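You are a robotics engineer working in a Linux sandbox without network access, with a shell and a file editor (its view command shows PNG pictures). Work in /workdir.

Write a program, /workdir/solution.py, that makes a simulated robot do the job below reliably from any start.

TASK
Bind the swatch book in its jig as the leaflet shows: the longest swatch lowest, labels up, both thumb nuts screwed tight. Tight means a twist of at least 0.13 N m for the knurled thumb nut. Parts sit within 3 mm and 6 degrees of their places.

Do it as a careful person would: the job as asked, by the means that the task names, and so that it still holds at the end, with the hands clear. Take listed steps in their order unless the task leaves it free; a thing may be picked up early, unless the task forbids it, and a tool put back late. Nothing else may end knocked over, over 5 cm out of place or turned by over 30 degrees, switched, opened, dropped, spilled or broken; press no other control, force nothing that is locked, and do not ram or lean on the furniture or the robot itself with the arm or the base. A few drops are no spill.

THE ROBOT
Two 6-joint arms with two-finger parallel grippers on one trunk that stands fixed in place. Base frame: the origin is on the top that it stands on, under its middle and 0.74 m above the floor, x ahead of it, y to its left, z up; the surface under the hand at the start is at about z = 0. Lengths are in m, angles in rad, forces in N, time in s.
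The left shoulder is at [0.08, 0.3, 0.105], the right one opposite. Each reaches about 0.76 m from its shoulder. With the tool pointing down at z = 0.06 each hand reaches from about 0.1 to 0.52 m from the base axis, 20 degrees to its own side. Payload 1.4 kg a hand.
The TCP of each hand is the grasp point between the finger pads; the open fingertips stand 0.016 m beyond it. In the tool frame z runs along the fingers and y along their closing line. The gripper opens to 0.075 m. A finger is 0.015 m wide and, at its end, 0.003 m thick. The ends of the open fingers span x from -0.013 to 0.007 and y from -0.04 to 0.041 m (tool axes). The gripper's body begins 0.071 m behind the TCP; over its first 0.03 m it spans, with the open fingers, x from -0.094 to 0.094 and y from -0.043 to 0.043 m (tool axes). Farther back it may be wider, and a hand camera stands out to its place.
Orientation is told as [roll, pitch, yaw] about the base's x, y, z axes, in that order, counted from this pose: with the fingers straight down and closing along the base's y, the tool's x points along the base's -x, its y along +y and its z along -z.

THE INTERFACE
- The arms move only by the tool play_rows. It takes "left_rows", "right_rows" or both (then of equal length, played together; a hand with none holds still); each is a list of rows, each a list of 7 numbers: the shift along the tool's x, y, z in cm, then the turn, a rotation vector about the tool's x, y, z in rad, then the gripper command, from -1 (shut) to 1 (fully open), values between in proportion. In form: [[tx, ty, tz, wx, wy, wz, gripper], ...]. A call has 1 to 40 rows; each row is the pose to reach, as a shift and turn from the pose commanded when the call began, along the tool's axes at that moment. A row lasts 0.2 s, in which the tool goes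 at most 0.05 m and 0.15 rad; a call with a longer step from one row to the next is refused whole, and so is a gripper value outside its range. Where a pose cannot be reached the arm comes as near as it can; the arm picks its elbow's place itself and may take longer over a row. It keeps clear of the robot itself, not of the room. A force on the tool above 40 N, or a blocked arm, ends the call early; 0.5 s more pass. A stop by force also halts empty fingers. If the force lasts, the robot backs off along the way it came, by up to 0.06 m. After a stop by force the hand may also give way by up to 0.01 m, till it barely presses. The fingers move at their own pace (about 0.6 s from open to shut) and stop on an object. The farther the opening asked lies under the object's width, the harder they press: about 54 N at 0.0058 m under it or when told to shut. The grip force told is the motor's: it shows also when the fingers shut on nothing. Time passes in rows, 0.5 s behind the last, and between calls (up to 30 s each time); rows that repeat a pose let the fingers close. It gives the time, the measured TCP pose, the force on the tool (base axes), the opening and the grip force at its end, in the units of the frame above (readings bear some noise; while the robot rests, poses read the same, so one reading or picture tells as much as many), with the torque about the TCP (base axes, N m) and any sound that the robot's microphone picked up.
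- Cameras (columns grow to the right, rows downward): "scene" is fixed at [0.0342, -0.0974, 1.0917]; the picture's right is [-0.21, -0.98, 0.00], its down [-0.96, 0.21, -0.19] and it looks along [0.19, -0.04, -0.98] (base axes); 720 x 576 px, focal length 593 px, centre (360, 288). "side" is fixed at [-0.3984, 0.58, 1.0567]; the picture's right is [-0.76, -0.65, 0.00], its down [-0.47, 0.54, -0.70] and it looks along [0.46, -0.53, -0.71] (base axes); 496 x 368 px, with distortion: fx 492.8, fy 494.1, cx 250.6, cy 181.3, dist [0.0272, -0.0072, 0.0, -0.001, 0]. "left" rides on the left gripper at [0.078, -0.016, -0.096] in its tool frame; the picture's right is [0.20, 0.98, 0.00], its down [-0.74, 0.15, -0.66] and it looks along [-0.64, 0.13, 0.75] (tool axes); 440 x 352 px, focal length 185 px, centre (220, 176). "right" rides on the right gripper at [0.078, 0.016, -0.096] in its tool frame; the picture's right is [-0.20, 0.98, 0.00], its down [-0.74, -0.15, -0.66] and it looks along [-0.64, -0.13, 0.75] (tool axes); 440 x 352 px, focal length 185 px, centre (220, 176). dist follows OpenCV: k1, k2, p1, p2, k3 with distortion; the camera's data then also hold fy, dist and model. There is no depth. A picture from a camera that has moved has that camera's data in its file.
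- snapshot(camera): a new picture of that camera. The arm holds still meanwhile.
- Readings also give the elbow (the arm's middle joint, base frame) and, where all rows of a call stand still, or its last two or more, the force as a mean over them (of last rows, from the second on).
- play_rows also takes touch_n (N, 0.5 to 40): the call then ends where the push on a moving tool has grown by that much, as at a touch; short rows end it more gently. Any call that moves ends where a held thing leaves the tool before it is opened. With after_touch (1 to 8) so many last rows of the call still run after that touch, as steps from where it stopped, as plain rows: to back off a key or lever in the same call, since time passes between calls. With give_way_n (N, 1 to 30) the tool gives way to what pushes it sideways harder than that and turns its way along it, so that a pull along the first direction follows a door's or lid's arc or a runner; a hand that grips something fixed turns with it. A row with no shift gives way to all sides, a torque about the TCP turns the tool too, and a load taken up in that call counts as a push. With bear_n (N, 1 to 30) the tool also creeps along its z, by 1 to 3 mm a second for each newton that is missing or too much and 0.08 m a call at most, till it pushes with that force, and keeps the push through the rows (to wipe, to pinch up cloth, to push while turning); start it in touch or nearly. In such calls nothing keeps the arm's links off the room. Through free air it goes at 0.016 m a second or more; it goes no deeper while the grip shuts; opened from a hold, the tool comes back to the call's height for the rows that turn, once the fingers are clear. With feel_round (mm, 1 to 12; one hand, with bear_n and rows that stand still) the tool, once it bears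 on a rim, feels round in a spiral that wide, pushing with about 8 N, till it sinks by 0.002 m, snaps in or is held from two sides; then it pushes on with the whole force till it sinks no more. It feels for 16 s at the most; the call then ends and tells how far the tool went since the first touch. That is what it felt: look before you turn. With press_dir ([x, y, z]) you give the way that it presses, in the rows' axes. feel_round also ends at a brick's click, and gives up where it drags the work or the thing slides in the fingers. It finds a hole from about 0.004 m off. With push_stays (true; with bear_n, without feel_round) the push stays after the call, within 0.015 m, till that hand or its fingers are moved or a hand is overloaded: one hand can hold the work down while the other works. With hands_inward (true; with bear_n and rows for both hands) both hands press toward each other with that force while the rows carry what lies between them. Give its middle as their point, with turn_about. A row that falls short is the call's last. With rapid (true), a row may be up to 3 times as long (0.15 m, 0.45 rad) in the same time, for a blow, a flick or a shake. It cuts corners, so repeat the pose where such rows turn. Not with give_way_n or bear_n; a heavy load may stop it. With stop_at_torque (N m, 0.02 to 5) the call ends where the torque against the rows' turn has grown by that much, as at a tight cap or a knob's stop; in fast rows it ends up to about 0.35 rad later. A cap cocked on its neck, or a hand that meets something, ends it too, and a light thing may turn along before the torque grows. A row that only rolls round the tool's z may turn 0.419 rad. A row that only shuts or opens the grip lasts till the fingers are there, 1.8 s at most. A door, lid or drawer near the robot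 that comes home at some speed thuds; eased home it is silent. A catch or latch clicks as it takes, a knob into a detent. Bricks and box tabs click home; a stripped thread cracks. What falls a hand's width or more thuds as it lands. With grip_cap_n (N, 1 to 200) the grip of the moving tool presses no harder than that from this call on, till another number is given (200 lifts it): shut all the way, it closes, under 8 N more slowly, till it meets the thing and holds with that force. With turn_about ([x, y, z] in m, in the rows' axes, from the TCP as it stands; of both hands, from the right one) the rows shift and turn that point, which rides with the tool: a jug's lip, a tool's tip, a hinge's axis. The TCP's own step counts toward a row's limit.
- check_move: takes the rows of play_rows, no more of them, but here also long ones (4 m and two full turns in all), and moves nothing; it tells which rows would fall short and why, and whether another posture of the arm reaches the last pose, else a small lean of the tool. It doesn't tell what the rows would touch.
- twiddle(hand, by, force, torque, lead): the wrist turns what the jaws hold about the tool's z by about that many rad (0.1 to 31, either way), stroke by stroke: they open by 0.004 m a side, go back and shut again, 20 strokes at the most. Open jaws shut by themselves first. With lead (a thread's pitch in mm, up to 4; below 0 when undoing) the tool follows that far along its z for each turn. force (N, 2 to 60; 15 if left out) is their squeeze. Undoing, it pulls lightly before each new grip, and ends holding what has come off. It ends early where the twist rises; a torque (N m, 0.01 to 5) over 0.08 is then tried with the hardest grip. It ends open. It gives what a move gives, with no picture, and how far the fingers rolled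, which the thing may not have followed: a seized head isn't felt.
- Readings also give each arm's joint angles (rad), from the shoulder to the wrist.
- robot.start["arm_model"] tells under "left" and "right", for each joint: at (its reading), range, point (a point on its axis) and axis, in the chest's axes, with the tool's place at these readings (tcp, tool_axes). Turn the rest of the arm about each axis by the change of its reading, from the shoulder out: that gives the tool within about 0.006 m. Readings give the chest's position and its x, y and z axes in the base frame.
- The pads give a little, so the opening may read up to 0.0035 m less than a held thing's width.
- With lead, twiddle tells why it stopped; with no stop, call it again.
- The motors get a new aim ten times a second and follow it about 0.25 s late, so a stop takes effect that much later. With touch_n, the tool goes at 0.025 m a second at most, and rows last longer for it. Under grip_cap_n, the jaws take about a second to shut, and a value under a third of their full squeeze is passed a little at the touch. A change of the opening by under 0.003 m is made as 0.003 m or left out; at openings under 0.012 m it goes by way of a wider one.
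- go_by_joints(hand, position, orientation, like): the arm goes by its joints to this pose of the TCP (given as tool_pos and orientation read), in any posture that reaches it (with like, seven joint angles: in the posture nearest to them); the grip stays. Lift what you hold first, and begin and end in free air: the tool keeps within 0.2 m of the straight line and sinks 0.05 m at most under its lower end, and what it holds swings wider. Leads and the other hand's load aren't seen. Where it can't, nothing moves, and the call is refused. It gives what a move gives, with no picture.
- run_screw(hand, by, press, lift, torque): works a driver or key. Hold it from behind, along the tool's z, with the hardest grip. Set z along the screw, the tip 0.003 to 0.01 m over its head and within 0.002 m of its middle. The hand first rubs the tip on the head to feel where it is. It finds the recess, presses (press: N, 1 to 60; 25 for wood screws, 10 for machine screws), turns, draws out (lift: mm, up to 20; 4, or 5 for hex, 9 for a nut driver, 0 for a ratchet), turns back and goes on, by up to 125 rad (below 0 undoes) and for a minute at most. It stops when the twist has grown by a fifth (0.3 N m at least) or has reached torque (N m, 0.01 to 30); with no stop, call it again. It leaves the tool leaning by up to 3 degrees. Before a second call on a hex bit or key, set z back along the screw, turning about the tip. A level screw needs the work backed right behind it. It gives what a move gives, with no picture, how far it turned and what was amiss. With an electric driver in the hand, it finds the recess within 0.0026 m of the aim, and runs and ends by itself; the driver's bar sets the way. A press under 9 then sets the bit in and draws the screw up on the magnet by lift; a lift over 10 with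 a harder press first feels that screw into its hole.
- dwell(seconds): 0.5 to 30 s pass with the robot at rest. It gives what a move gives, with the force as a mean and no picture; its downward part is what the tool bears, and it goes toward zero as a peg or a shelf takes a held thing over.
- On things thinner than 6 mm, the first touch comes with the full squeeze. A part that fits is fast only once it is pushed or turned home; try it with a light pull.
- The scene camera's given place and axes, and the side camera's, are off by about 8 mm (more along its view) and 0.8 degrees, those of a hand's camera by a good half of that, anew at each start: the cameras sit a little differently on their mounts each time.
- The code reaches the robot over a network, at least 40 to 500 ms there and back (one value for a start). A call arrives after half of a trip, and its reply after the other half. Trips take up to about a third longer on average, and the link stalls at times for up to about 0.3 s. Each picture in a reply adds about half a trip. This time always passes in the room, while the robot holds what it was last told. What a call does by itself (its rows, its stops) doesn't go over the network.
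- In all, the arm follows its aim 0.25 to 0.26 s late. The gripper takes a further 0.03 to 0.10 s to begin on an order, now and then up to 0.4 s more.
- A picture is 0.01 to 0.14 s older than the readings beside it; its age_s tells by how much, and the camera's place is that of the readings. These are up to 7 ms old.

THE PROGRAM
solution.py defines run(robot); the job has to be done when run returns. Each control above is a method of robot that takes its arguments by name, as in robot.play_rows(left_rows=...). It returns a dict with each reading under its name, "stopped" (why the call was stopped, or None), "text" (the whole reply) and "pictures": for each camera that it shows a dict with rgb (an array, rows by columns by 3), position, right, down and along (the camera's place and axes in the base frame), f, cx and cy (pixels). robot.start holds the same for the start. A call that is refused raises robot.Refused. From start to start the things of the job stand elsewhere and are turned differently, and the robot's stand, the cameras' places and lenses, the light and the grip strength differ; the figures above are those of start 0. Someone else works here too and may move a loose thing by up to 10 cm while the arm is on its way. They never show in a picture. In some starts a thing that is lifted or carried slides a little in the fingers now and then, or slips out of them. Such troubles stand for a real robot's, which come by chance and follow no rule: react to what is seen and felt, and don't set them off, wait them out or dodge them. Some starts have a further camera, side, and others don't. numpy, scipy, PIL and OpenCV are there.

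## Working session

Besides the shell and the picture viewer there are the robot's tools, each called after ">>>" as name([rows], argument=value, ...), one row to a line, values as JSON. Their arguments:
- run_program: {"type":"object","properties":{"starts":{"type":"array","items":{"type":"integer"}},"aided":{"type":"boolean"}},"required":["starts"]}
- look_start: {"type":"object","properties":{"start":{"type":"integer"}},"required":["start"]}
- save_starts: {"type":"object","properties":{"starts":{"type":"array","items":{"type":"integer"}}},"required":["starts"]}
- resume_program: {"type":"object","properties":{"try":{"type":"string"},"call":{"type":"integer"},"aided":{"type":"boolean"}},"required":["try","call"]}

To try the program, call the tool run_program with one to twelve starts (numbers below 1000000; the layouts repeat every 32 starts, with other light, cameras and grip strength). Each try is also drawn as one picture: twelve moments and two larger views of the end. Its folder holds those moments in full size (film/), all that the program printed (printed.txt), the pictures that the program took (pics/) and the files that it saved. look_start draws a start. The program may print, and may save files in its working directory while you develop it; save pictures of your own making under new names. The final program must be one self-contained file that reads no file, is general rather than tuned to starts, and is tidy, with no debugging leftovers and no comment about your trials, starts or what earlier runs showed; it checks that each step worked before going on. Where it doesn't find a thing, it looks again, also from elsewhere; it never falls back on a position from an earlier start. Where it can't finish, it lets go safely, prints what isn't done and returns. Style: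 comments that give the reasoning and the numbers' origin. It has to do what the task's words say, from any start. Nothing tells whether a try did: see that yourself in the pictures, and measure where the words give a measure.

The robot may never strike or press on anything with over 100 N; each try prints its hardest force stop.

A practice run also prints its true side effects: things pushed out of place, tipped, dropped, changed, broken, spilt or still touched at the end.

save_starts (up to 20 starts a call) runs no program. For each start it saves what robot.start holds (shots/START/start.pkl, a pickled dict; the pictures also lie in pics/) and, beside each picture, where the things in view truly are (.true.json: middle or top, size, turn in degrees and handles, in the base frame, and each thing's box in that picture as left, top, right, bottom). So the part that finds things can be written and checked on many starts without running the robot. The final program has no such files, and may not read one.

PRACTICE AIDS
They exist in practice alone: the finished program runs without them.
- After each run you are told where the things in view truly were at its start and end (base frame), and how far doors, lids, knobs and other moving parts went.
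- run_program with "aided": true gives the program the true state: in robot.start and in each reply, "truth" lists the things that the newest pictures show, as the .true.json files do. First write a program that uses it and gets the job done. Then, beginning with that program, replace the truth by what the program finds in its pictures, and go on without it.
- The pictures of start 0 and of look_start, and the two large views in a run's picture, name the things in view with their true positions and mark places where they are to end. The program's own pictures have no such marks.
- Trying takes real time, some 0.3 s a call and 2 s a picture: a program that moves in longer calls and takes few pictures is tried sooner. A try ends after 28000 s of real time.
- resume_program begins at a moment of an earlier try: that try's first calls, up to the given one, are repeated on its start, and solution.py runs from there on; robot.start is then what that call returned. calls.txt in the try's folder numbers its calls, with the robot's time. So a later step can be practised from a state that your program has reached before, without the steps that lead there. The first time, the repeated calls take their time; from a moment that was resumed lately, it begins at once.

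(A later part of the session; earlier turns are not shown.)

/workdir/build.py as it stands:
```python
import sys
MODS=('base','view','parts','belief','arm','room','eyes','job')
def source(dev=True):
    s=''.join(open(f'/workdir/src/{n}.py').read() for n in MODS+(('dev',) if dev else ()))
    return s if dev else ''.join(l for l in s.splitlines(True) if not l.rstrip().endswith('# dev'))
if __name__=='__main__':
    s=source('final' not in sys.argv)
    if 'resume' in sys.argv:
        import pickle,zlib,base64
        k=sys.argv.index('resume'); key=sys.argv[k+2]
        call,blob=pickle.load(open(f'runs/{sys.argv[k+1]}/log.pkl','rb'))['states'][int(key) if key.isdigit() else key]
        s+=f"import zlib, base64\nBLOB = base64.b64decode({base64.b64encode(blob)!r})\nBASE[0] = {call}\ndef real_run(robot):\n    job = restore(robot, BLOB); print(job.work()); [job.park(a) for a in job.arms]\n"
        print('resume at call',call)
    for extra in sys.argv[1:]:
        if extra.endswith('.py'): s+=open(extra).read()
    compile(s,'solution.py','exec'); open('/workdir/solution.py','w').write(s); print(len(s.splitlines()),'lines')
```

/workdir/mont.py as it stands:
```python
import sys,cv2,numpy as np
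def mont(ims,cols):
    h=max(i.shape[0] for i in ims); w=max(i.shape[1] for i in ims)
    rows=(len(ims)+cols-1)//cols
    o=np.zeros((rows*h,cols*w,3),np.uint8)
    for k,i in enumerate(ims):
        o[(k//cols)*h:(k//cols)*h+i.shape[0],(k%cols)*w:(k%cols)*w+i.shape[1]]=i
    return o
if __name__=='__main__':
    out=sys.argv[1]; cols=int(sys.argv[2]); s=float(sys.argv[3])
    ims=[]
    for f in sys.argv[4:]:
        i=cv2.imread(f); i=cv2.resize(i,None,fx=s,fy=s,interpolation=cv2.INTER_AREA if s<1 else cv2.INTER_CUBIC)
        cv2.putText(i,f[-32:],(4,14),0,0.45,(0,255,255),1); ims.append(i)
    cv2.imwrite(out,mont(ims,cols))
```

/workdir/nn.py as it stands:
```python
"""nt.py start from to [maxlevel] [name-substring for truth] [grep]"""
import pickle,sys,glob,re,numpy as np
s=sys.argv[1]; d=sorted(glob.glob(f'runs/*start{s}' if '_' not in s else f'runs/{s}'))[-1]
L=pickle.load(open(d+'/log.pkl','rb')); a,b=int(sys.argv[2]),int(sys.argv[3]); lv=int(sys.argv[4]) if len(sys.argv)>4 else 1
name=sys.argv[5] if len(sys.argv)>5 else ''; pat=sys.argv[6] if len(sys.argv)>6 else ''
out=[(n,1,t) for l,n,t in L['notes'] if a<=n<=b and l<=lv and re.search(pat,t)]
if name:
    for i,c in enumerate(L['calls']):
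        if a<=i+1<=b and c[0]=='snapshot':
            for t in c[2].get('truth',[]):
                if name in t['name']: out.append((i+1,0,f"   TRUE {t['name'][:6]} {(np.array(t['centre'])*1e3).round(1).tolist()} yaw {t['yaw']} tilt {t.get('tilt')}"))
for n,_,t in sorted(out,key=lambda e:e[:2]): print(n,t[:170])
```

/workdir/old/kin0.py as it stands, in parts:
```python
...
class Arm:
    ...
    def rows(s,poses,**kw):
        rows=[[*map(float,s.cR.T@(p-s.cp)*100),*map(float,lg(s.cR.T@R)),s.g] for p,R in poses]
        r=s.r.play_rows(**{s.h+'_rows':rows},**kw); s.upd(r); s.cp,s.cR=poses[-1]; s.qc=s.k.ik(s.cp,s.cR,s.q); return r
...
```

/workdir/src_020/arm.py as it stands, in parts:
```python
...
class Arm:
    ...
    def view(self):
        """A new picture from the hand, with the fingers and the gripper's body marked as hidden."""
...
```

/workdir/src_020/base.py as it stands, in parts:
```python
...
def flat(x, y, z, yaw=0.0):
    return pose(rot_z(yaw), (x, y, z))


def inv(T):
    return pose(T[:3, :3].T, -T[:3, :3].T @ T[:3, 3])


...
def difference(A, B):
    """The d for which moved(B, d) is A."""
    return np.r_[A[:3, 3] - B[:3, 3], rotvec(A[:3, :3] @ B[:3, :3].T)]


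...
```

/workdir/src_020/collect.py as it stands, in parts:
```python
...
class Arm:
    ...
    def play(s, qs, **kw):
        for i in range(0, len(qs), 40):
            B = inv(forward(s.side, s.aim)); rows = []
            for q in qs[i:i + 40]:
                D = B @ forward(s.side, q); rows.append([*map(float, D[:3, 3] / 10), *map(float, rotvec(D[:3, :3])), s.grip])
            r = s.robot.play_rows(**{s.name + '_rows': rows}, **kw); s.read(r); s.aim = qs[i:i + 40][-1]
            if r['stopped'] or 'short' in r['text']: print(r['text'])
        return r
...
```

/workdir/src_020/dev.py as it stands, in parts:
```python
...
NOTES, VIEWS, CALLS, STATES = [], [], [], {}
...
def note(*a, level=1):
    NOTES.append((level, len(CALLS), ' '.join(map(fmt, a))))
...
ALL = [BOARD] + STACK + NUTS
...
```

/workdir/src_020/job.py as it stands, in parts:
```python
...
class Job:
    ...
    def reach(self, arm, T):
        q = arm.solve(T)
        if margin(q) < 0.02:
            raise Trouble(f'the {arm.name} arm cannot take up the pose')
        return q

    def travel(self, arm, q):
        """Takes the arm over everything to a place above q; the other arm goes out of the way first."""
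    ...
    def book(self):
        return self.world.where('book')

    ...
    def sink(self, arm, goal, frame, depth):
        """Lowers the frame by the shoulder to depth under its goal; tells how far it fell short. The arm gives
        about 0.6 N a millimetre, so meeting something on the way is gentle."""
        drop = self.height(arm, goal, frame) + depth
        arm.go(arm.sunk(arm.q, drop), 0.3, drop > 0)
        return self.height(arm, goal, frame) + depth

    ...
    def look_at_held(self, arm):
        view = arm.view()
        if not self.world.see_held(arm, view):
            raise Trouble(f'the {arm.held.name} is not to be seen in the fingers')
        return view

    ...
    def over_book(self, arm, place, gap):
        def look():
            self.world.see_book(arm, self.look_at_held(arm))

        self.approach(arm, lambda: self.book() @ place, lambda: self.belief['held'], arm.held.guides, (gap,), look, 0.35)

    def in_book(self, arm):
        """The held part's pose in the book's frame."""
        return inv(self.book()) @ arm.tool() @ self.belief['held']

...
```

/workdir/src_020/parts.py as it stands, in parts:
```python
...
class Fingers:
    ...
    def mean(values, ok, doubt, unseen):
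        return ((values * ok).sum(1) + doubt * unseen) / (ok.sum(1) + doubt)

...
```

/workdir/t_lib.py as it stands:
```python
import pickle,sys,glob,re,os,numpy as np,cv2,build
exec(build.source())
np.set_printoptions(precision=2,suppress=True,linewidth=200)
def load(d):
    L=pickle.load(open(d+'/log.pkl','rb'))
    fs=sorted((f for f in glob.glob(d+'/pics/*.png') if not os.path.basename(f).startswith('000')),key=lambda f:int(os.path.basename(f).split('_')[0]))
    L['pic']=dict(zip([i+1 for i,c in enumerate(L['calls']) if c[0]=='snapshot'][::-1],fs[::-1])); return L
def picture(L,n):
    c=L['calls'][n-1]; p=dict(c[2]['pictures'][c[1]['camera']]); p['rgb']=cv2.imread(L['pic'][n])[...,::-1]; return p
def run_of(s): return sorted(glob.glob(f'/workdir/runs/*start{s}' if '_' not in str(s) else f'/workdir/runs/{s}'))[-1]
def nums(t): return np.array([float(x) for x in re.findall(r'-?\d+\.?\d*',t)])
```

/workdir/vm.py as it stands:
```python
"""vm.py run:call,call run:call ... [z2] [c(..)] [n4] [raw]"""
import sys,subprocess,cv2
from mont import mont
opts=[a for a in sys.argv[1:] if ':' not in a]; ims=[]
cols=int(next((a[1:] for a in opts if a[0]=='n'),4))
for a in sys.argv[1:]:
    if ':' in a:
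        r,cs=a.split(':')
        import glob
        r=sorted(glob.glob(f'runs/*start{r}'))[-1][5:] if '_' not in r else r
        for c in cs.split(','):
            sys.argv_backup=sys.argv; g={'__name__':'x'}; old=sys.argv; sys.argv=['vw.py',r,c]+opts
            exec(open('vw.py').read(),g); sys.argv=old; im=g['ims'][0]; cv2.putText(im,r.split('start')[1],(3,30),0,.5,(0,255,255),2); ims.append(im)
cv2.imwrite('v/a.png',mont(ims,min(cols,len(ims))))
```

```bash
cd /workdir; cat > x_dither.py <<'E'

def dither(self, extra, turns=2):
    rest = np.r_[self.aim[:3], self.q[3:] + self.band[:, 3:].mean(0)]
    size = np.r_[0, 0, 0, np.diff(self.band[:, 3:], axis=0)[0] / 2 + extra]
    a = np.arange(1, 6 * turns + 1) * pi / 3
    self.play([rest + size * [0, 0, 0, cos(t), sin(t), cos(1.5 * t)] for t in a] + [rest])
class Done(Exception): pass
def enter(self, arm, place):
    rng = np.random.default_rng(1)
    self.travel(arm, self.reach(arm, self.book() @ place @ inv(self.belief['held'])))
    def at(): return difference(self.in_book(arm), place)[:3]
    for k in range(36):
        r, a = 2.6 * rng.uniform() ** 0.5, rng.uniform(0, 2 * pi)
        extra = [np.array([0.008, 0.012, 0.025]), np.array([0.02, 0.03, 0.025]), np.array([0.035, 0.05, 0.025])][k % 3]
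        self.over_book(arm, flat(r * cos(a) + 0.5, r * sin(a), 0) @ place, 6.5)
        self.sink(arm, self.book() @ place, self.belief['held'], 7)
        first = at(); arm.view(); n1 = len(CALLS)
        if first[2] > -4.7: dither(arm, extra)
        second = at(); self.look_at_held(arm); n2 = len(CALLS)
        note('DITHER', k % 3, n1, n2, first, second, level=0)
        self.sink(arm, self.book() @ place, self.belief['held'], -6.5)
    raise Done
Job.enter = enter
E
cat > t_dither.py <<'E'
from t_lib import *
L=load(sorted(glob.glob('runs/*'))[-1]); P=next(p for p in ALL if p.name.startswith(sys.argv[1])); rows=[]
for l,n,t in L['notes']:
    if t.startswith('DITHER'):
        v=nums(t); out=[]
        for m in v[1:3]:
            tr={x['name']:x for x in L['calls'][int(m)-1][2]['truth']}; c=np.array(next(x for k,x in tr.items() if k.startswith(sys.argv[1]))['centre'])*1e3
            B=np.array(tr['back board']['centre'][:2])*1e3+[41.5,0]
            out.append(np.r_[c[:2]-[(P.x0+P.x1)/2,0]-B,c[2]-P.thick/2-59.6].round(1))
        rows.append((v[0],np.hypot(*out[0][:2]),f'{int(v[0])} bel {v[3:6].round(1)} -> {v[6:9].round(1)}  true {out[0]} -> {out[1]}'))
for r in sorted(rows): print(r[2])
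E
python build.py resume 020_start76 3 x_dither.py
```

```text
resume at call 144
2006 lines
```

>>> resume_program(try="020_start76", call=144, aided=true)

```text
start 76: the program ran to its end; ended at 757 s after 444 calls; force stops 0; side effects: book green is still touched; picture: runs/021_start76/film.png
truly, at the start (base frame, m): back board middle [0.372, 0.198, 0.025], turned -154.0 degrees; black swatch card middle [0.255, -0.273, 0.014], turned -85.0 degrees; blue swatch card middle [0.198, 0.212, 0.014], turned -86.0 degrees; green swatch card middle [0.186, 0.382, 0.014], turned -86.0 degrees; red swatch card middle [0.24, -0.103, 0.014], turned -85.0 degrees; orange swatch card middle [0.192, 0.297, 0.014], turned -86.0 degrees; yellow swatch card middle [0.262, -0.358, 0.014], turned -85.0 degrees; pink swatch card middle [0.204, 0.127, 0.014], turned -86.0 degrees; white swatch card middle [0.435, -0.344, 0.002], turned 2.0 degrees; header card middle [0.404, -0.14, 0.014], turned -84.0 degrees; binding strip middle [0.413, -0.22, 0.014], turned -84.0 degrees; knurled thumb nut middle [0.128, -0.255, 0.007], turned 152.0 degrees; knurled thumb nut middle [0.402, -0.419, 0.007], turned 72.0 degrees; ribbed rest middle [0.408, -0.175, 0.006], turned -84.0 degrees; ribbed rest middle [0.251, -0.228, 0.006], turned -85.0 degrees; ribbed rest middle [0.195, 0.252, 0.006], turned -86.0 degrees
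truly, at the end (base frame, m): back board middle [0.3, -0.001, 0.035], turned -90.0 degrees; black swatch card middle [0.291, 0.0, 0.016], turned -90.0 degrees; blue swatch card middle [0.298, -0.001, 0.02], turned -90.0 degrees; green swatch card middle [0.304, -0.002, 0.067], turned -90.0 degrees; red swatch card middle [0.24, -0.103, 0.014], turned -85.0 degrees; orange swatch card middle [0.192, 0.297, 0.014], turned -86.0 degrees; yellow swatch card middle [0.262, -0.358, 0.014], turned -85.0 degrees; pink swatch card middle [0.204, 0.127, 0.014], turned -86.0 degrees; white swatch card middle [0.435, -0.344, 0.002], turned 2.0 degrees; header card middle [0.404, -0.14, 0.014], turned -84.0 degrees; binding strip middle [0.413, -0.22, 0.014], turned -84.0 degrees; knurled thumb nut middle [0.128, -0.255, 0.007], turned 152.0 degrees; knurled thumb nut middle [0.402, -0.419, 0.007], turned 72.0 degrees; ribbed rest middle [0.408, -0.175, 0.006], turned -84.0 degrees; binding leaflet middle [0.582, -0.039, 0.133], turned -96.0 degrees; ribbed rest middle [0.251, -0.228, 0.006], turned -85.0 degrees
calls 444 troubles 0 [', line 1699, in put_in\n    self.enter(arm, place)\n    ~~~~~~~~~~^^^^^^^^^^^^\n  File "solution.py", line 2005, in enter\n    raise Done\n<run_path>.Done\n']
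```

```bash
cd /workdir; python t_dither.py green
```

```text
0 bel [ 0.4 -0.2 -4.6] -> [  0.1   0.6 -10.5]  true [ 0.   0.  -4.6] -> [ 0.   1.  -8.6]
0 bel [-0.6  0.5 -5.7] -> [-0.6  0.5 -5.7]  true [-1.   0.  -3.6] -> [-1.   0.  -3.6]
0 bel [-0.9 -0.2 -7.2] -> [-0.9 -0.2 -7.2]  true [-1.   0.  -5.6] -> [-1.   0.  -5.6]
0 bel [ 0.7 -0.9 -2. ] -> [ 1.2 -1.2 -1.8]  true [ 1.  -1.  -0.6] -> [ 1.  -1.  -0.6]
0 bel [ 1.3  0.7 -1.9] -> [ 0.9  1.3 -7.4]  true [ 1.   1.  -0.6] -> [ 1.   1.  -6.6]
0 bel [ 0.3 -2.6 -1.7] -> [ 0.2 -2.5 -1.6]  true [ 0.  -2.  -0.6] -> [ 0.  -2.   0.4]
0 bel [ 0.4  1.2 -1.9] -> [ 0.3  1.2 -2. ]  true [0.  2.  0.4] -> [0.  2.  0.4]
0 bel [ 1.6  0.1 -1.9] -> [ 2.1 -0.3 -1.3]  true [2.  0.  0.4] -> [2.  0.  0.4]
0 bel [ 0.4  1.8 -1.4] -> [ 0.4  1.3 -1.4]  true [1.  2.  0.4] -> [1.  2.  0.4]
0 bel [ 2.2 -0.1 -1.4] -> [ 2.6 -0.3 -2. ]  true [ 2.  -1.   0.4] -> [ 2.  -1.   0.4]
0 bel [-2.1  1.6 -2. ] -> [-2.   1.6 -1.8]  true [-2.   2.   0.4] -> [-2.   3.   0.4]
0 bel [ 2.   1.4 -0.8] -> [ 2.2  1.2 -0.9]  true [ 3.   2.  -0.6] -> [3.  2.  0.4]
1 bel [-0.7  0.5 -8.6] -> [-0.7  0.5 -8.6]  true [ 0.   0.  -6.6] -> [ 0.   0.  -6.6]
1 bel [ 0.3  0.5 -6.9] -> [ 0.3  0.5 -6.9]  true [ 1.   0.  -4.6] -> [ 1.   0.  -4.6]
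1 bel [ 1.5  1.6 -1.8] -> [-0.2  1.6 -8.9]  true [1.  1.  0.4] -> [ 0.   1.  -6.6]
1 bel [ 0.5 -2.  -1.1] -> [ 0.5 -1.7 -1.3]  true [ 0.  -2.   0.4] -> [ 0.  -1.   0.4]
1 bel [-2.2 -0.  -1.1] -> [-1.9 -0.3 -1.4]  true [-2.   0.   0.4] -> [-2.   0.   0.4]
1 bel [ 1.  -2.5 -1.5] -> [ 1.3 -2.8 -1.6]  true [ 1.  -2.   0.4] -> [ 1.  -2.   0.4]
1 bel [-0.5  2.  -1.6] -> [-0.4  2.1 -1.5]  true [-1.   2.   0.4] -> [-1.   2.   0.4]
1 bel [ 1.4  0.9 -1.4] -> [ 0.2  0.5 -5.7]  true [ 2.   2.  -0.6] -> [ 0.   1.  -3.6]
1 bel [ 1.7 -1.8 -1.1] -> [ 1.8 -2.3 -1.3]  true [ 0.  -3.   0.4] -> [ 0.  -3.   0.4]
1 bel [ 0.1 -2.2 -1.7] -> [ 0.1 -2.3 -1.8]  true [-1.  -3.   0.4] -> [-1.  -3.   0.4]
1 bel [ 2.6 -0.5 -1.7] -> [ 2.9 -0.7 -1.9]  true [3.  1.  0.4] -> [3.  1.  0.4]
1 bel [-0.6  2.2 -1.8] -> [-0.7  2.  -2. ]  true [-1.   3.   0.4] -> [-1.   3.   0.4]
2 bel [ 0.5  1.  -9.3] -> [ 0.5  1.  -9.3]  true [ 0.   1.  -7.6] -> [ 0.   1.  -7.6]
2 bel [ 1.2  0.1 -2.1] -> [-0.2  0.4 -8.2]  true [ 1.   0.  -0.6] -> [-1.   0.  -6.6]
2 bel [-0.8  0.7 -2.2] -> [-0.2 -0.6 -7.3]  true [-1.   0.  -0.6] -> [-1.   0.  -5.6]
2 bel [ 0.7 -0.7 -2.1] -> [-0.2 -0.5 -5.4]  true [ 1.  -1.  -0.6] -> [-1.   0.  -3.6]
2 bel [-0.8  0.5 -2.7] -> [-0.3  0.1 -8.5]  true [-1.   1.  -2.6] -> [-1.   0.  -6.6]
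2 bel [-1.2  1.  -2. ] -> [-1.  -0.6 -4.6]  true [-1.   1.  -0.6] -> [-1.   0.  -2.6]
2 bel [-0.3 -1.2 -1.8] -> [-0.  -1.5 -1.8]  true [ 0.  -2.   0.4] -> [ 0.  -2.   0.4]
2 bel [-1.8 -0.5 -1.8] -> [-2.1 -0.3 -1.9]  true [-2.   0.   0.4] -> [-2.   0.   0.4]
2 bel [ 1.4 -1.5 -1.7] -> [ 1.7 -1.8 -1.9]  true [ 1.  -2.   0.4] -> [ 1.  -2.   0.4]
2 bel [-0.5  2.6 -1.7] -> [-0.9  0.1 -9.6]  true [-1.   2.   0.4] -> [-1.   1.  -7.6]
2 bel [ 2.6 -1.3 -1.6] -> [ 2.8 -1.4 -1.6]  true [ 3.  -1.   0.4] -> [ 2.  -1.   0.4]
2 bel [-2.3 -0.1 -1.2] -> [-2.1 -0.3 -1.4]  true [-3.  -1.   0.4] -> [-3.  -1.   0.4]
```

```bash
cd /workdir; python nn.py 84 640 1030 1 "knurled" "^(PICK|PUT|MISS|  set|  stroke|TURN|TROUB|  held|scene)" | grep -v "TRUE knurle \[355" | cut -c1-150 | head -120
```

```text
644    TRUE knurle [382.0, -113.0, 7.0] yaw 63.0 tilt 0
646    TRUE knurle [382.0, -113.0, 7.0] yaw 63.0 tilt 0
651    TRUE knurle [382.0, -113.0, 7.0] yaw 63.0 tilt 0
653    TRUE knurle [341.0, -514.0, 7.0] yaw 135.0 tilt 0
653    TRUE knurle [382.0, -113.0, 7.0] yaw 63.0 tilt 0
653 TROUBLE the first thumb nut is not where it was
659    TRUE knurle [341.0, -514.0, 7.0] yaw 135.0 tilt 0
659    TRUE knurle [382.0, -113.0, 7.0] yaw 63.0 tilt 0
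659 scene first thumb nut 0.83 [350.9 -514.1 -0.00] 0.00 in sight 1.00
659 PICK first thumb nut right cost 0.17 G 0.00 -0.00 flip False
665    TRUE knurle [341.0, -514.0, 7.0] yaw 135.0 tilt 0
665    TRUE knurle [382.0, -113.0, 7.0] yaw 63.0 tilt 0
667    TRUE knurle [341.0, -514.0, 7.0] yaw 135.0 tilt 0
667    TRUE knurle [382.0, -113.0, 7.0] yaw 63.0 tilt 0
673    TRUE knurle [341.0, -514.0, 7.0] yaw 135.0 tilt 0
673    TRUE knurle [382.0, -113.0, 7.0] yaw 63.0 tilt 0
675    TRUE knurle [341.0, -514.0, 7.0] yaw 135.0 tilt 0
675    TRUE knurle [382.0, -113.0, 7.0] yaw 63.0 tilt 0
681    TRUE knurle [341.0, -514.0, 7.0] yaw 135.0 tilt 0
681    TRUE knurle [382.0, -113.0, 7.0] yaw 63.0 tilt 0
683    TRUE knurle [341.0, -514.0, 7.0] yaw 135.0 tilt 0
683    TRUE knurle [382.0, -113.0, 7.0] yaw 63.0 tilt 0
685    TRUE knurle [341.0, -514.0, 7.0] yaw 135.0 tilt 0
685    TRUE knurle [382.0, -113.0, 7.0] yaw 63.0 tilt 0
687    TRUE knurle [341.0, -514.0, 7.0] yaw 135.0 tilt 0
687    TRUE knurle [382.0, -113.0, 7.0] yaw 63.0 tilt 0
690    TRUE knurle [341.0, -513.0, 7.0] yaw 135.0 tilt 0
690    TRUE knurle [382.0, -113.0, 7.0] yaw 63.0 tilt 0
690   held [-0.39 0.26 21.1] [1.07 0.97 -104.7] 2.2
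696    TRUE knurle [317.0, -47.0, 71.0] yaw -7.0 tilt 1
696    TRUE knurle [382.0, -113.0, 7.0] yaw 63.0 tilt 0
696   held [-0.63 0.34 21.5] [0.99 1.04 -104.7] 1.69
700    TRUE knurle [318.0, -47.0, 71.0] yaw -7.0 tilt 1
700    TRUE knurle [382.0, -113.0, 7.0] yaw 63.0 tilt 0
700   held [-0.65 0.39 21.5] [1.00 1.03 -104.7] 0.73
702   set [1.01 -0.43 -0.55 -1.07 -0.22 -0.10]
706   stroke [0.12 0.07 0.05] 19.1 12.7 [-1.83 3.7 50.5]
707    TRUE knurle [320.0, -50.0, 64.0] yaw 122.0 tilt 0
707    TRUE knurle [382.0, -113.0, 7.0] yaw 63.0 tilt 0
707   held [-0.71 0.31 21.4] [0.98 1.01 -104.7] 2.8
707 MISS first thumb nut 0.00 0.00 [-1.25 3.1 -0.76]
713    TRUE knurle [319.0, -51.0, 69.0] yaw -11.0 tilt 2
713    TRUE knurle [382.0, -113.0, 7.0] yaw 63.0 tilt 0
713   held [-0.69 0.27 21.5] [0.91 1.12 -104.7] 0.77
724    TRUE knurle [318.0, -50.0, 69.0] yaw -11.0 tilt 1
724    TRUE knurle [382.0, -113.0, 7.0] yaw 63.0 tilt 0
724   held [-0.67 0.30 21.6] [0.83 1.25 -104.7] 1.66
735    TRUE knurle [319.0, -50.0, 68.0] yaw -11.0 tilt 2
735    TRUE knurle [382.0, -113.0, 7.0] yaw 63.0 tilt 0
735   held [-0.68 0.30 21.7] [0.69 1.51 -104.7] 1.20
746   set [1.31 -0.55 -0.56 0.18 -0.78 -0.43]
750   stroke [0.13 0.08 0.09] 19.1 11.9 [-0.98 4.1 50.4]
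751    TRUE knurle [321.0, -50.0, 64.0] yaw 118.0 tilt 0
751    TRUE knurle [382.0, -113.0, 7.0] yaw 63.0 tilt 0
751   held [-0.68 0.28 21.6] [0.66 1.54 -104.7] 1.92
751 MISS first thumb nut 1.50 0.00 [-0.46 3.5 -1.01]
757    TRUE knurle [317.0, -49.0, 73.0] yaw -22.0 tilt 1
757    TRUE knurle [382.0, -113.0, 7.0] yaw 63.0 tilt 0
757   held [-0.88 0.28 21.6] [0.55 1.74 -104.7] 2.9
762    TRUE knurle [319.0, -50.0, 73.0] yaw -22.0 tilt 1
762    TRUE knurle [382.0, -113.0, 7.0] yaw 63.0 tilt 0
762   held [-1.02 0.27 21.6] [0.45 1.91 -104.7] 1.24
763   set [2.2 -1.37 2.4 -0.28 -1.58 -0.18]
767   stroke [0.10 0.12 0.08] 18.7 12.6 [-0.99 3.3 51.3]
768    TRUE knurle [321.0, -51.0, 64.0] yaw 108.0 tilt 1
768    TRUE knurle [382.0, -113.0, 7.0] yaw 63.0 tilt 0
768   held [-1.09 0.27 21.6] [0.45 1.92 -104.7] 0.57
768 MISS first thumb nut 0.75 -1.30 [-0.37 2.3 -0.14]
774    TRUE knurle [320.0, -49.0, 67.0] yaw -23.0 tilt 0
774    TRUE knurle [382.0, -113.0, 7.0] yaw 63.0 tilt 0
774   held [-1.18 0.24 21.7] [0.31 2.1 -104.7] 0.67
785    TRUE knurle [319.0, -49.0, 67.0] yaw -23.0 tilt 1
785    TRUE knurle [382.0, -113.0, 7.0] yaw 63.0 tilt 0
785   held [-1.09 0.28 21.7] [0.37 2.0 -104.7] 1.66
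796    TRUE knurle [319.0, -49.0, 70.0] yaw -24.0 tilt 1
796    TRUE knurle [382.0, -113.0, 7.0] yaw 63.0 tilt 0
796   held [-0.97 0.31 21.8] [0.40 1.94 -104.7] 2.8
807    TRUE knurle [320.0, -49.0, 70.0] yaw -25.0 tilt 1
807    TRUE knurle [382.0, -113.0, 7.0] yaw 63.0 tilt 0
807   held [-0.87 0.31 21.9] [0.37 2.0 -104.7] 1.95
808   set [0.74 -0.35 -0.53 4.5 4.4 -3.7]
812   stroke [0.12 0.10 0.06] 18.7 12.4 [-1.45 4.2 50.9]
813    TRUE knurle [321.0, -50.0, 64.0] yaw 108.0 tilt 0
813    TRUE knurle [382.0, -113.0, 7.0] yaw 63.0 tilt 0
813   held [-0.89 0.29 21.9] [0.38 2.0 -104.7] 1.14
813 MISS first thumb nut 0.75 1.30 [-0.85 3.4 -0.77]
819    TRUE knurle [317.0, -49.0, 74.0] yaw -23.0 tilt 3
819    TRUE knurle [382.0, -113.0, 7.0] yaw 63.0 tilt 0
819   held [-0.82 0.29 22.0] [0.30 2.1 -104.7] 1.01
830   set [0.68 -0.96 -0.28 -0.26 -0.15 -0.53]
834   stroke [0.10 0.12 0.10] 18.7 12.2 [-0.55 4.1 51.2]
835    TRUE knurle [321.0, -50.0, 64.0] yaw 108.0 tilt 0
835    TRUE knurle [382.0, -113.0, 7.0] yaw 63.0 tilt 0
835   held [-0.87 0.30 22.0] [0.30 2.1 -104.7] 0.77
835 MISS first thumb nut -1.50 0.00 [0.08 3.3 -0.60]
841    TRUE knurle [319.0, -50.0, 71.0] yaw -23.0 tilt 1
841    TRUE knurle [382.0, -113.0, 7.0] yaw 63.0 tilt 0
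841   held [-0.87 0.28 22.1] [0.23 2.3 -104.7] 1.01
852   set [1.42 -0.70 -0.33 -0.06 -0.26 -0.69]
856   stroke [0.07 0.09 0.09] 18.7 12.6 [-1.01 3.7 51.8]
857    TRUE knurle [321.0, -50.0, 64.0] yaw 108.0 tilt 0
857    TRUE knurle [382.0, -113.0, 7.0] yaw 63.0 tilt 0
857   held [-0.88 0.28 22.1] [0.21 2.3 -104.7] 0.15
857 MISS first thumb nut -0.75 -1.30 [-0.39 2.9 -0.11]
863    TRUE knurle [320.0, -50.0, 70.0] yaw -23.0 tilt 1
863    TRUE knurle [382.0, -113.0, 7.0] yaw 63.0 tilt 0
863   held [-0.83 0.26 22.1] [0.14 2.5 -104.7] 0.73
874    TRUE knurle [320.0, -50.0, 69.0] yaw -24.0 tilt 1
874    TRUE knurle [382.0, -113.0, 7.0] yaw 63.0 tilt 0
874   held [-0.80 0.27 22.2] [0.05 2.6 -104.7] 0.93
885    TRUE knurle [320.0, -50.0, 69.0] yaw -24.0 tilt 2
885    TRUE knurle [382.0, -113.0, 7.0] yaw 63.0 tilt 0
885   held [-0.72 0.30 22.3] [-0.05 2.8 -104.7] 1.79
896    TRUE knurle [320.0, -50.0, 69.0] yaw -25.0 tilt 2
896    TRUE knurle [382.0, -113.0, 7.0] yaw 63.0 tilt 0
896   held [-0.67 0.28 22.3] [-0.14 2.9 -104.7] 1.08
897   set [2.3 -0.89 2.5 4.3 2.7 -3.7]
901   stroke [0.11 0.07 0.07] 18.7 12.8 [-2.1 0.70 54.6]
902    TRUE knurle [320.0, -53.0, 67.0] yaw 108.0 tilt 5
902    TRUE knurle [382.0, -113.0, 7.0] yaw 63.0 tilt 0
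```

```bash
cd /workdir; python nn.py 84 655 770 1 "" "jig|posts|stroke|MISS|set" | cut -c1-150; python nn.py 84 975 1080 1 "" "jig|posts|stroke|MISS|set|TURN|TROU" | cut -c1-150 | head -40; python vm.py 84:700,707,751,902 z2 n2
```

```text
665   find jig score 0.80 0.79 agree 0.93 0.94 off [-0.76 0.90 -0.64 -0.16 0.58 0.13]
665   jig True 20.8
665   posts 0.80 0.76 [0.09 -0.00 0.04 0.00 0.00 -0.11]
667   find jig score 0.80 0.79 agree 0.93 0.93 off [-0.28 0.11 -0.34 -0.19 0.28 0.05]
667   jig True 3.5
667   posts 1.00 2.6 [0.07 -0.06 0.05 0.00 0.00 -0.07]
673   find jig score 0.78 0.76 agree 0.89 0.81 off [-0.46 -0.68 0.37 0.18 -0.10 -0.20]
673   jig True 8.2
673   posts 0.84 2.9 [0.13 -0.00 0.05 0.00 0.00 0.00]
675   find jig score 0.78 0.76 agree 0.84 0.81 off [0.42 0.31 0.30 0.48 -0.51 -0.35]
675   jig True 7.4
675   posts 0.81 2.8 [0.17 0.04 0.06 0.00 0.00 -0.01]
696   find jig score 0.78 0.77 agree 0.93 0.85 off [0.22 0.26 0.09 0.67 -0.67 -0.33]
696   jig True 10.5
700   find jig score 0.78 0.77 agree 0.89 0.91 off [0.66 -1.01 0.16 0.10 -0.42 -0.31]
700   jig True 19.7
702   set [1.01 -0.43 -0.55 -1.07 -0.22 -0.10]
706   stroke [0.12 0.07 0.05] 19.1 12.7 [-1.83 3.7 50.5]
707   find jig score 0.81 0.80 agree 0.96 0.95 off [-0.58 0.98 -0.55 -0.29 0.03 1.17]
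707   jig False 45.6
707 MISS first thumb nut 0.00 0.00 [-1.25 3.1 -0.76]
713   find jig score 0.77 0.76 agree 0.89 0.89 off [0.27 0.34 0.37 0.24 -0.47 -0.32]
713   jig True 5.3
724   find jig score 0.77 0.76 agree 0.86 0.87 off [0.31 -0.39 0.07 0.26 -0.45 -0.40]
724   jig True 8.9
735   find jig score 0.78 0.76 agree 0.90 0.91 off [-0.11 0.15 0.16 0.26 -0.05 -0.17]
735   jig True 1.53
746   set [1.31 -0.55 -0.56 0.18 -0.78 -0.43]
750   stroke [0.13 0.08 0.09] 19.1 11.9 [-0.98 4.1 50.4]
751   find jig score 0.80 0.79 agree 0.94 0.94 off [-0.84 1.11 -0.60 -0.16 0.29 1.23]
751   jig False 54.8
751 MISS first thumb nut 1.50 0.00 [-0.46 3.5 -1.01]
757   find jig score 0.76 0.73 agree 0.84 0.89 off [0.60 0.49 0.42 0.33 -0.69 -0.18]
757   jig True 9.6
762   find jig score 0.77 0.75 agree 0.86 0.88 off [0.46 0.01 0.13 0.04 -0.16 -0.16]
762   jig True 2.8
763   set [2.2 -1.37 2.4 -0.28 -1.58 -0.18]
767   stroke [0.10 0.12 0.08] 18.7 12.6 [-0.99 3.3 51.3]
768   find jig score 0.81 0.80 agree 0.87 0.95 off [-0.59 1.26 -0.57 -0.16 0.12 0.84]
768   jig False 42.2
768 MISS first thumb nut 0.75 -1.30 [-0.37 2.3 -0.14]
975   stroke [0.09 0.11 0.10] 18.3 10.8 [-2.3 3.1 57.1]
976   find jig score 0.78 0.77 agree 0.83 0.95 off [-1.67 1.84 -0.44 -0.15 0.62 1.37]
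976   jig False 96.7
976 MISS first thumb nut 2.2 1.30 [-1.84 2.5 2.8]
978 TROUBLE the right arm was stopped: stopped in row 34 (right hand): the held thing left the tool; the commanded pose is now the measured one
987   find jig score 0.80 0.79 agree 0.91 0.92 off [0.75 -0.11 -0.58 -0.36 0.04 0.03]
987   jig True 10.3
987   posts 0.36 10.3 [0.30 0.16 0.05 -0.00 0.00 -0.01]
992   find jig score 0.79 0.78 agree 0.87 0.87 off [0.05 -0.59 -0.08 0.41 0.25 -1.17]
992   jig True 29.1
992   posts 0.24 29.1 [0.28 0.18 0.06 -0.00 0.00 0.00]
1003   find jig score 0.79 0.78 agree 0.92 0.92 off [-0.62 -0.60 -0.43 -0.50 0.22 0.20]
1003   jig True 7.4
1008   find jig score 0.76 0.75 agree 0.79 0.87 off [0.23 -0.43 -0.06 0.55 0.04 -1.07]
1008   jig True 23.4
1008   posts 0.20 23.4 [0.26 0.20 0.06 -0.00 0.00 0.02]
1013   stroke [0.07 0.05 0.09] 18.7 7.6 [-0.54 0.73 39.4]
1013 TURN first thumb nut turned 4.0 firm False twist -0.02
1018   find jig score 0.77 0.76 agree 0.82 0.87 off [0.34 0.27 0.38 0.25 -0.19 -0.87]
1018   jig True 15.6
1018   posts 0.20 15.6 [0.26 0.20 0.06 -0.00 0.00 0.03]
1024   stroke [0.11 0.08 0.11] 19.1 14.5 [-1.10 2.0 42.3]
1024 TURN first thumb nut turned 8.1 firm False twist 0.00
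1029   find jig score 0.79 0.77 agree 0.86 0.88 off [0.34 -0.28 -0.04 0.38 0.18 -1.01]
1029   jig True 22.1
1029   posts 0.33 22.1 [0.25 0.22 0.07 -0.00 0.00 0.04]
1035   stroke [0.07 0.10 0.10] 19.5 12.7 [-0.46 1.68 40.6]
1035 TURN first thumb nut turned 12.1 firm False twist -0.00
1040   find jig score 0.78 0.77 agree 0.87 0.85 off [-0.21 -0.21 0.06 0.56 0.16 -0.91]
1040   jig True 18.4
1040   posts 0.40 18.4 [0.24 0.23 0.07 -0.00 0.00 0.05]
1047   stroke [0.11 0.09 0.11] 18.7 13.1 [-1.07 2.0 42.7]
1047 TURN first thumb nut turned 16.1 firm False twist 0.00
1052   find jig score 0.77 0.76 agree 0.87 0.89 off [0.47 -0.20 -0.13 0.34 0.09 -0.84]
1052   jig True 17.1
1052   posts 0.34 17.1 [0.23 0.24 0.07 -0.00 0.00 0.06]
1057   stroke [0.08 0.06 0.09] 19.1 14.2 [-0.87 2.00 41.0]
1057 TURN first thumb nut turned 20.1 firm False twist -0.02
1062   find jig score 0.78 0.77 agree 0.82 0.82 off [0.02 -0.17 -0.09 0.46 0.20 -0.99]
1062   jig True 20.2
```

View /workdir/v/a.png

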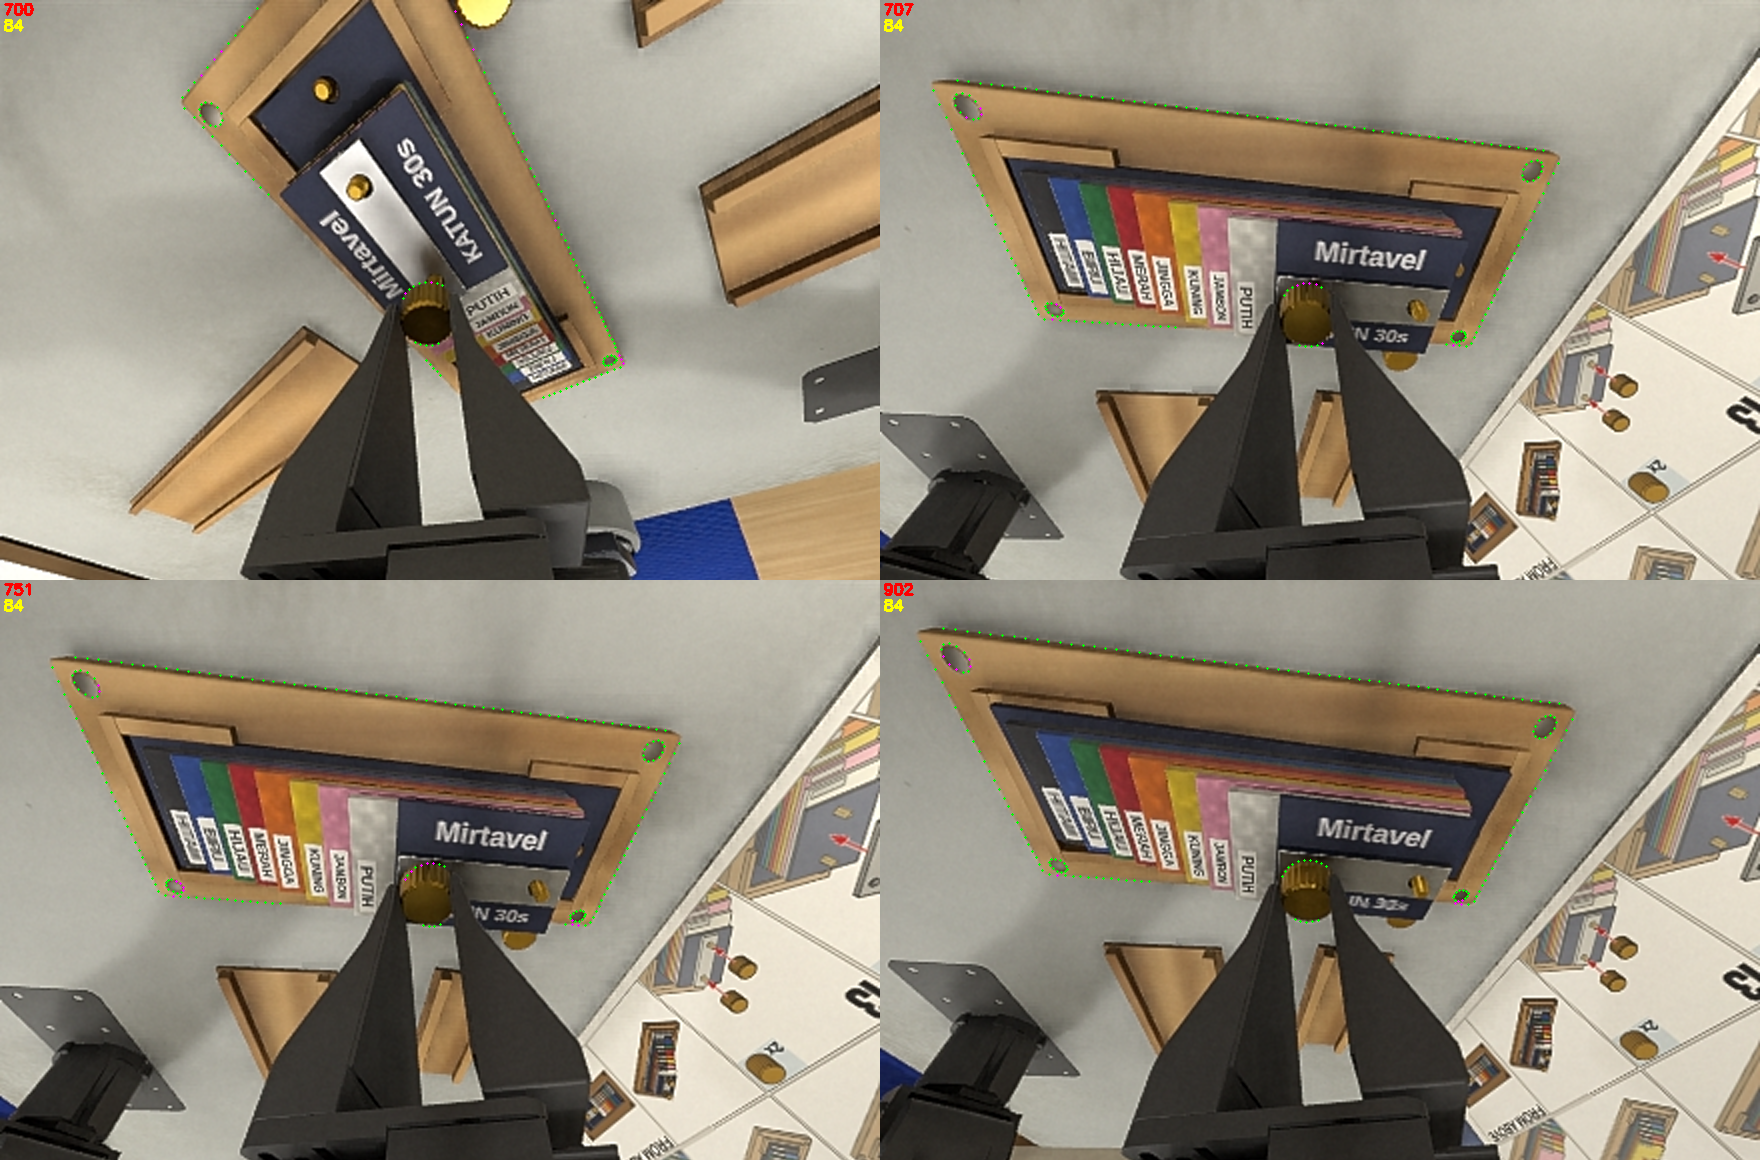

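```bash
cd /workdir; for f in runs/019_* runs/020_*; do grep -E "^. [0-9]+ (  set|PUT .* nut|MISS .* nut)" $f/notes.txt | sed -E 's/^. [0-9]+ +//; s/ thumb nut//' | awk -v f=${f##*start} '/^set/{s=$2" "$3" "$4} /^(PUT|MISS)/{print f, "set", s"]", $0}'; done | cut -c1-100
```

```text
64 set [0.33 -0.03 -2.4] PUT first 0 0 [-0.94 2.0 -3.2]
64 set [0.17 0.25 -1.91] PUT second 0 0 [-1.24 2.9 -2.8]
64 set [0.42 -0.66 -2.1] PUT second 1.40 0 [-0.88 2.4 -3.2]
65 set [-0.22 -0.50 -2.5] PUT first 0 0 [-1.41 1.44 -3.0]
65 set [-0.52 -0.22 -2.5] PUT second 0 0 [-1.78 1.67 -3.3]
66 set [0.30 -0.03 -1.99] PUT first 0 0 [0.32 1.07 -3.4]
66 set [-0.33 -0.06 -2.0] PUT second 0 0 [0.42 1.75 -3.7]
68 set [0.69 0.38 -2.4] PUT first 0 0 [-0.67 0.86 -2.6]
68 set [0.76 0.45 -3.3] PUT second 0 0 [0.58 0.35 -3.0]
69 set [0.66 -0.26 -2.2] PUT first 0 0 [-2.3 2.8 -2.2]
69 set [0.90 -1.12 -2.1] PUT first 1.40 0 [-1.85 2.5 -2.5]
69 set [-1.77 -0.79 -0.80] PUT first -1.40 0 [-1.35 2.5 -2.7]
69 set [-0.48 -0.45 -2.9] PUT second 0 0 [-0.98 0.57 -4.2]
74 set [0.32 -0.20 -1.21] PUT first 0 0 [2.4 2.1 -2.4]
75 set [0.11 0.26 -0.11] PUT first 0 0 [-1.08 1.06 -1.69]
75 set [0.69 -0.40 -2.1] PUT second 0 0 [0.08 -0.52 -2.0]
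80 set [-0.70 -0.30 -2.0] PUT first 0 0 [-1.00 1.33 -3.6]
87 set [0.26 0.06 -2.1] PUT second 0 0 [1.26 0.74 -4.1]
90 set [-0.04 -0.20 -0.51] PUT first 0 0 [-1.94 1.81 -3.2]
90 set [0.08 0.07 -0.47] PUT second 0 0 [-1.05 2.7 -2.3]
71 set [-0.23 0.44 -0.26] PUT first 0.00 0.00 [1.64 1.03 -3.0]
71 set [0.32 -0.16 -1.84] PUT second 0.00 0.00 [0.89 1.40 -2.5]
73 set [0.08 0.06 -1.86] PUT first 0.00 0.00 [-0.86 1.02 -2.6]
73 set [0.22 0.02 -2.4] PUT second 0.00 0.00 [-1.13 2.5 -3.3]
77 set [0.52 -0.31 -1.25] PUT first 0.00 0.00 [-0.77 1.79 -2.3]
77 set [-0.10 -0.04 -0.77] PUT second 0.00 0.00 [-0.04 1.20 -3.4]
79 set [0.31 -0.20 -2.0] PUT first 0.00 0.00 [1.72 2.2 -3.0]
79 set [0.29 -0.30 -2.1] PUT second 0.00 0.00 [1.97 2.6 -3.0]
79 set [-0.07 0.32 -1.89] PUT second 1.50 0.00 [1.79 2.4 -2.8]
81 set [0.29 0.03 -2.2] PUT first 0.00 0.00 [0.80 1.78 -3.4]
81 set [0.16 0.03 -2.3] PUT second 0.00 0.00 [1.86 2.6 -2.6]
81 set [0.22 0.42 -1.66] PUT second 1.50 0.00 [1.78 2.4 -2.7]
82 set [0.59 -0.69 -1.88] PUT first 0.00 0.00 [0.38 1.05 -5.7]
82 set [0.67 0.29 -2.4] PUT second 0.00 0.00 [0.81 1.24 -3.5]
83 set [0.69 -0.27 3.5] PUT first 0.00 0.00 [-0.54 2.0 -2.8]
83 set [-0.87 -0.04 -0.44] PUT second 0.00 0.00 [1.72 1.85 -3.2]
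84 set [1.01 -0.43 -0.55] MISS first 0.00 0.00 [-1.25 3.1 -0.76]
84 set [1.31 -0.55 -0.56] MISS first 1.50 0.00 [-0.46 3.5 -1.01]
84 set [2.2 -1.37 2.4] MISS first 0.75 -1.30 [-0.37 2.3 -0.14]
84 set [0.74 -0.35 -0.53] MISS first 0.75 1.30 [-0.85 3.4 -0.77]
84 set [0.68 -0.96 -0.28] MISS first -1.50 0.00 [0.08 3.3 -0.60]
84 set [1.42 -0.70 -0.33] MISS first -0.75 -1.30 [-0.39 2.9 -0.11]
84 set [2.3 -0.89 2.5] MISS first -0.75 1.30 [-1.62 0.04 2.4]
84 set [3.2 -0.43 3.9] MISS first 2.2 -1.30 [-1.59 4.5 -0.53]
84 set [2.5 -1.13 -0.65] MISS first 3.0 0.00 [-0.06 2.8 -0.70]
84 set [3.0 1.97 5.0] MISS first 2.2 1.30 [-1.84 2.5 2.8]
84 set [0.24 -0.44 0.51] PUT second 0.00 0.00 [-1.35 2.6 -1.79]
85 set [0.86 -0.01 -1.57] PUT first 0.00 0.00 [0.50 2.2 -2.6]
85 set [0.40 -0.88 -1.51] PUT second 0.00 0.00 [0.51 1.20 -2.9]
```

```bash
cd /workdir; for s in 79 82 84 85; do echo == $s; python nn.py $s 400 1400 1 "" "stroke" | awk '$7>25' | cut -c1-120; done
```

```text
== 79
568   stroke [0.08 0.07 0.21] 18.2 43.5 [0.13 0.37 41.5]
578   stroke [0.19 0.18 0.30] 18.4 42.4 [2.0 1.92 41.7]
588   stroke [0.34 0.16 0.10] 18.4 48.0 [1.29 1.24 42.3]
598   stroke [0.37 0.18 0.12] 18.6 49.1 [1.68 1.75 41.6]
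608   stroke [0.34 0.23 0.13] 18.6 45.1 [0.85 0.71 42.2]
617   stroke [0.41 0.31 0.23] 18.9 50.7 [1.55 1.04 40.6]
626   stroke [0.49 0.33 0.24] 18.9 51.4 [2.7 2.0 42.4]
830   stroke [0.10 0.08 0.15] 18.2 42.9 [0.21 -0.07 41.0]
840   stroke [0.33 0.15 0.11] 18.4 43.5 [1.54 1.89 42.1]
849   stroke [0.40 0.25 0.19] 18.6 49.7 [2.2 2.7 43.6]
859   stroke [0.43 0.27 0.27] 18.9 51.3 [1.27 1.01 42.6]
== 82
543   stroke [0.07 0.13 0.55] 18.5 50.8 [0.71 1.96 42.7]
553   stroke [0.30 0.12 0.37] 18.2 50.6 [0.79 1.65 41.6]
562   stroke [0.35 0.17 0.25] 18.2 51.2 [0.44 1.67 41.5]
571   stroke [0.38 0.21 0.21] 18.5 50.9 [0.30 1.35 41.7]
580   stroke [0.41 0.21 0.10] 18.5 50.7 [-0.08 1.76 41.4]
590   stroke [0.44 0.29 0.11] 18.5 51.3 [0.13 1.61 41.3]
600   stroke [0.46 0.32 0.13] 18.5 50.9 [0.47 1.32 40.8]
851   stroke [0.10 0.11 0.19] 18.8 50.6 [0.48 0.31 42.2]
860   stroke [0.39 0.56 0.47] 18.8 51.3 [0.57 1.70 40.7]
870   stroke [0.28 0.60 0.53] 18.8 51.8 [0.23 2.3 41.0]
== 84
1091   stroke [0.14 0.13 0.46] 18.3 46.6 [-0.89 1.05 43.0]
1101   stroke [0.39 0.27 0.25] 18.7 51.4 [-0.81 1.46 42.5]
1113   stroke [0.39 0.31 0.30] 18.7 50.3 [-0.18 -1.28 40.8]
1242   stroke [0.09 0.07 0.13] 18.3 44.4 [-2.2 2.1 41.3]
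1253   stroke [0.18 0.20 0.23] 18.3 42.7 [-1.99 0.64 41.8]
1264   stroke [0.17 0.11 0.26] 18.3 42.6 [-2.2 0.81 41.2]
1274   stroke [0.23 0.15 0.21] 18.3 43.0 [-1.29 0.95 42.4]
1284   stroke [0.21 0.15 0.07] 18.3 46.9 [-1.17 1.02 42.2]
1296   stroke [0.26 0.21 0.15] 18.7 48.6 [-1.62 1.81 42.8]
1307   stroke [0.26 0.22 0.21] 18.7 49.1 [-1.27 2.3 43.0]
1316   stroke [0.32 0.27 0.19] 18.7 48.9 [-1.38 2.5 42.9]
1328   stroke [0.34 0.25 0.22] 18.7 49.1 [-1.41 1.75 41.4]
1339   stroke [0.36 0.33 0.32] 18.7 50.5 [-1.81 2.4 41.2]
== 85
524   stroke [0.16 0.11 0.26] 19.0 45.5 [-0.41 -0.84 41.9]
534   stroke [0.46 0.55 0.51] 18.9 48.6 [-0.28 2.5 41.7]
544   stroke [0.37 0.59 0.56] 18.9 48.0 [0.23 2.2 41.5]
662   stroke [0.14 0.09 0.13] 18.9 46.1 [0.12 1.06 42.3]
671   stroke [0.19 0.46 0.58] 18.5 46.5 [0.44 1.03 42.3]
681   stroke [0.21 0.36 0.50] 18.5 43.0 [-0.02 1.15 40.5]
```

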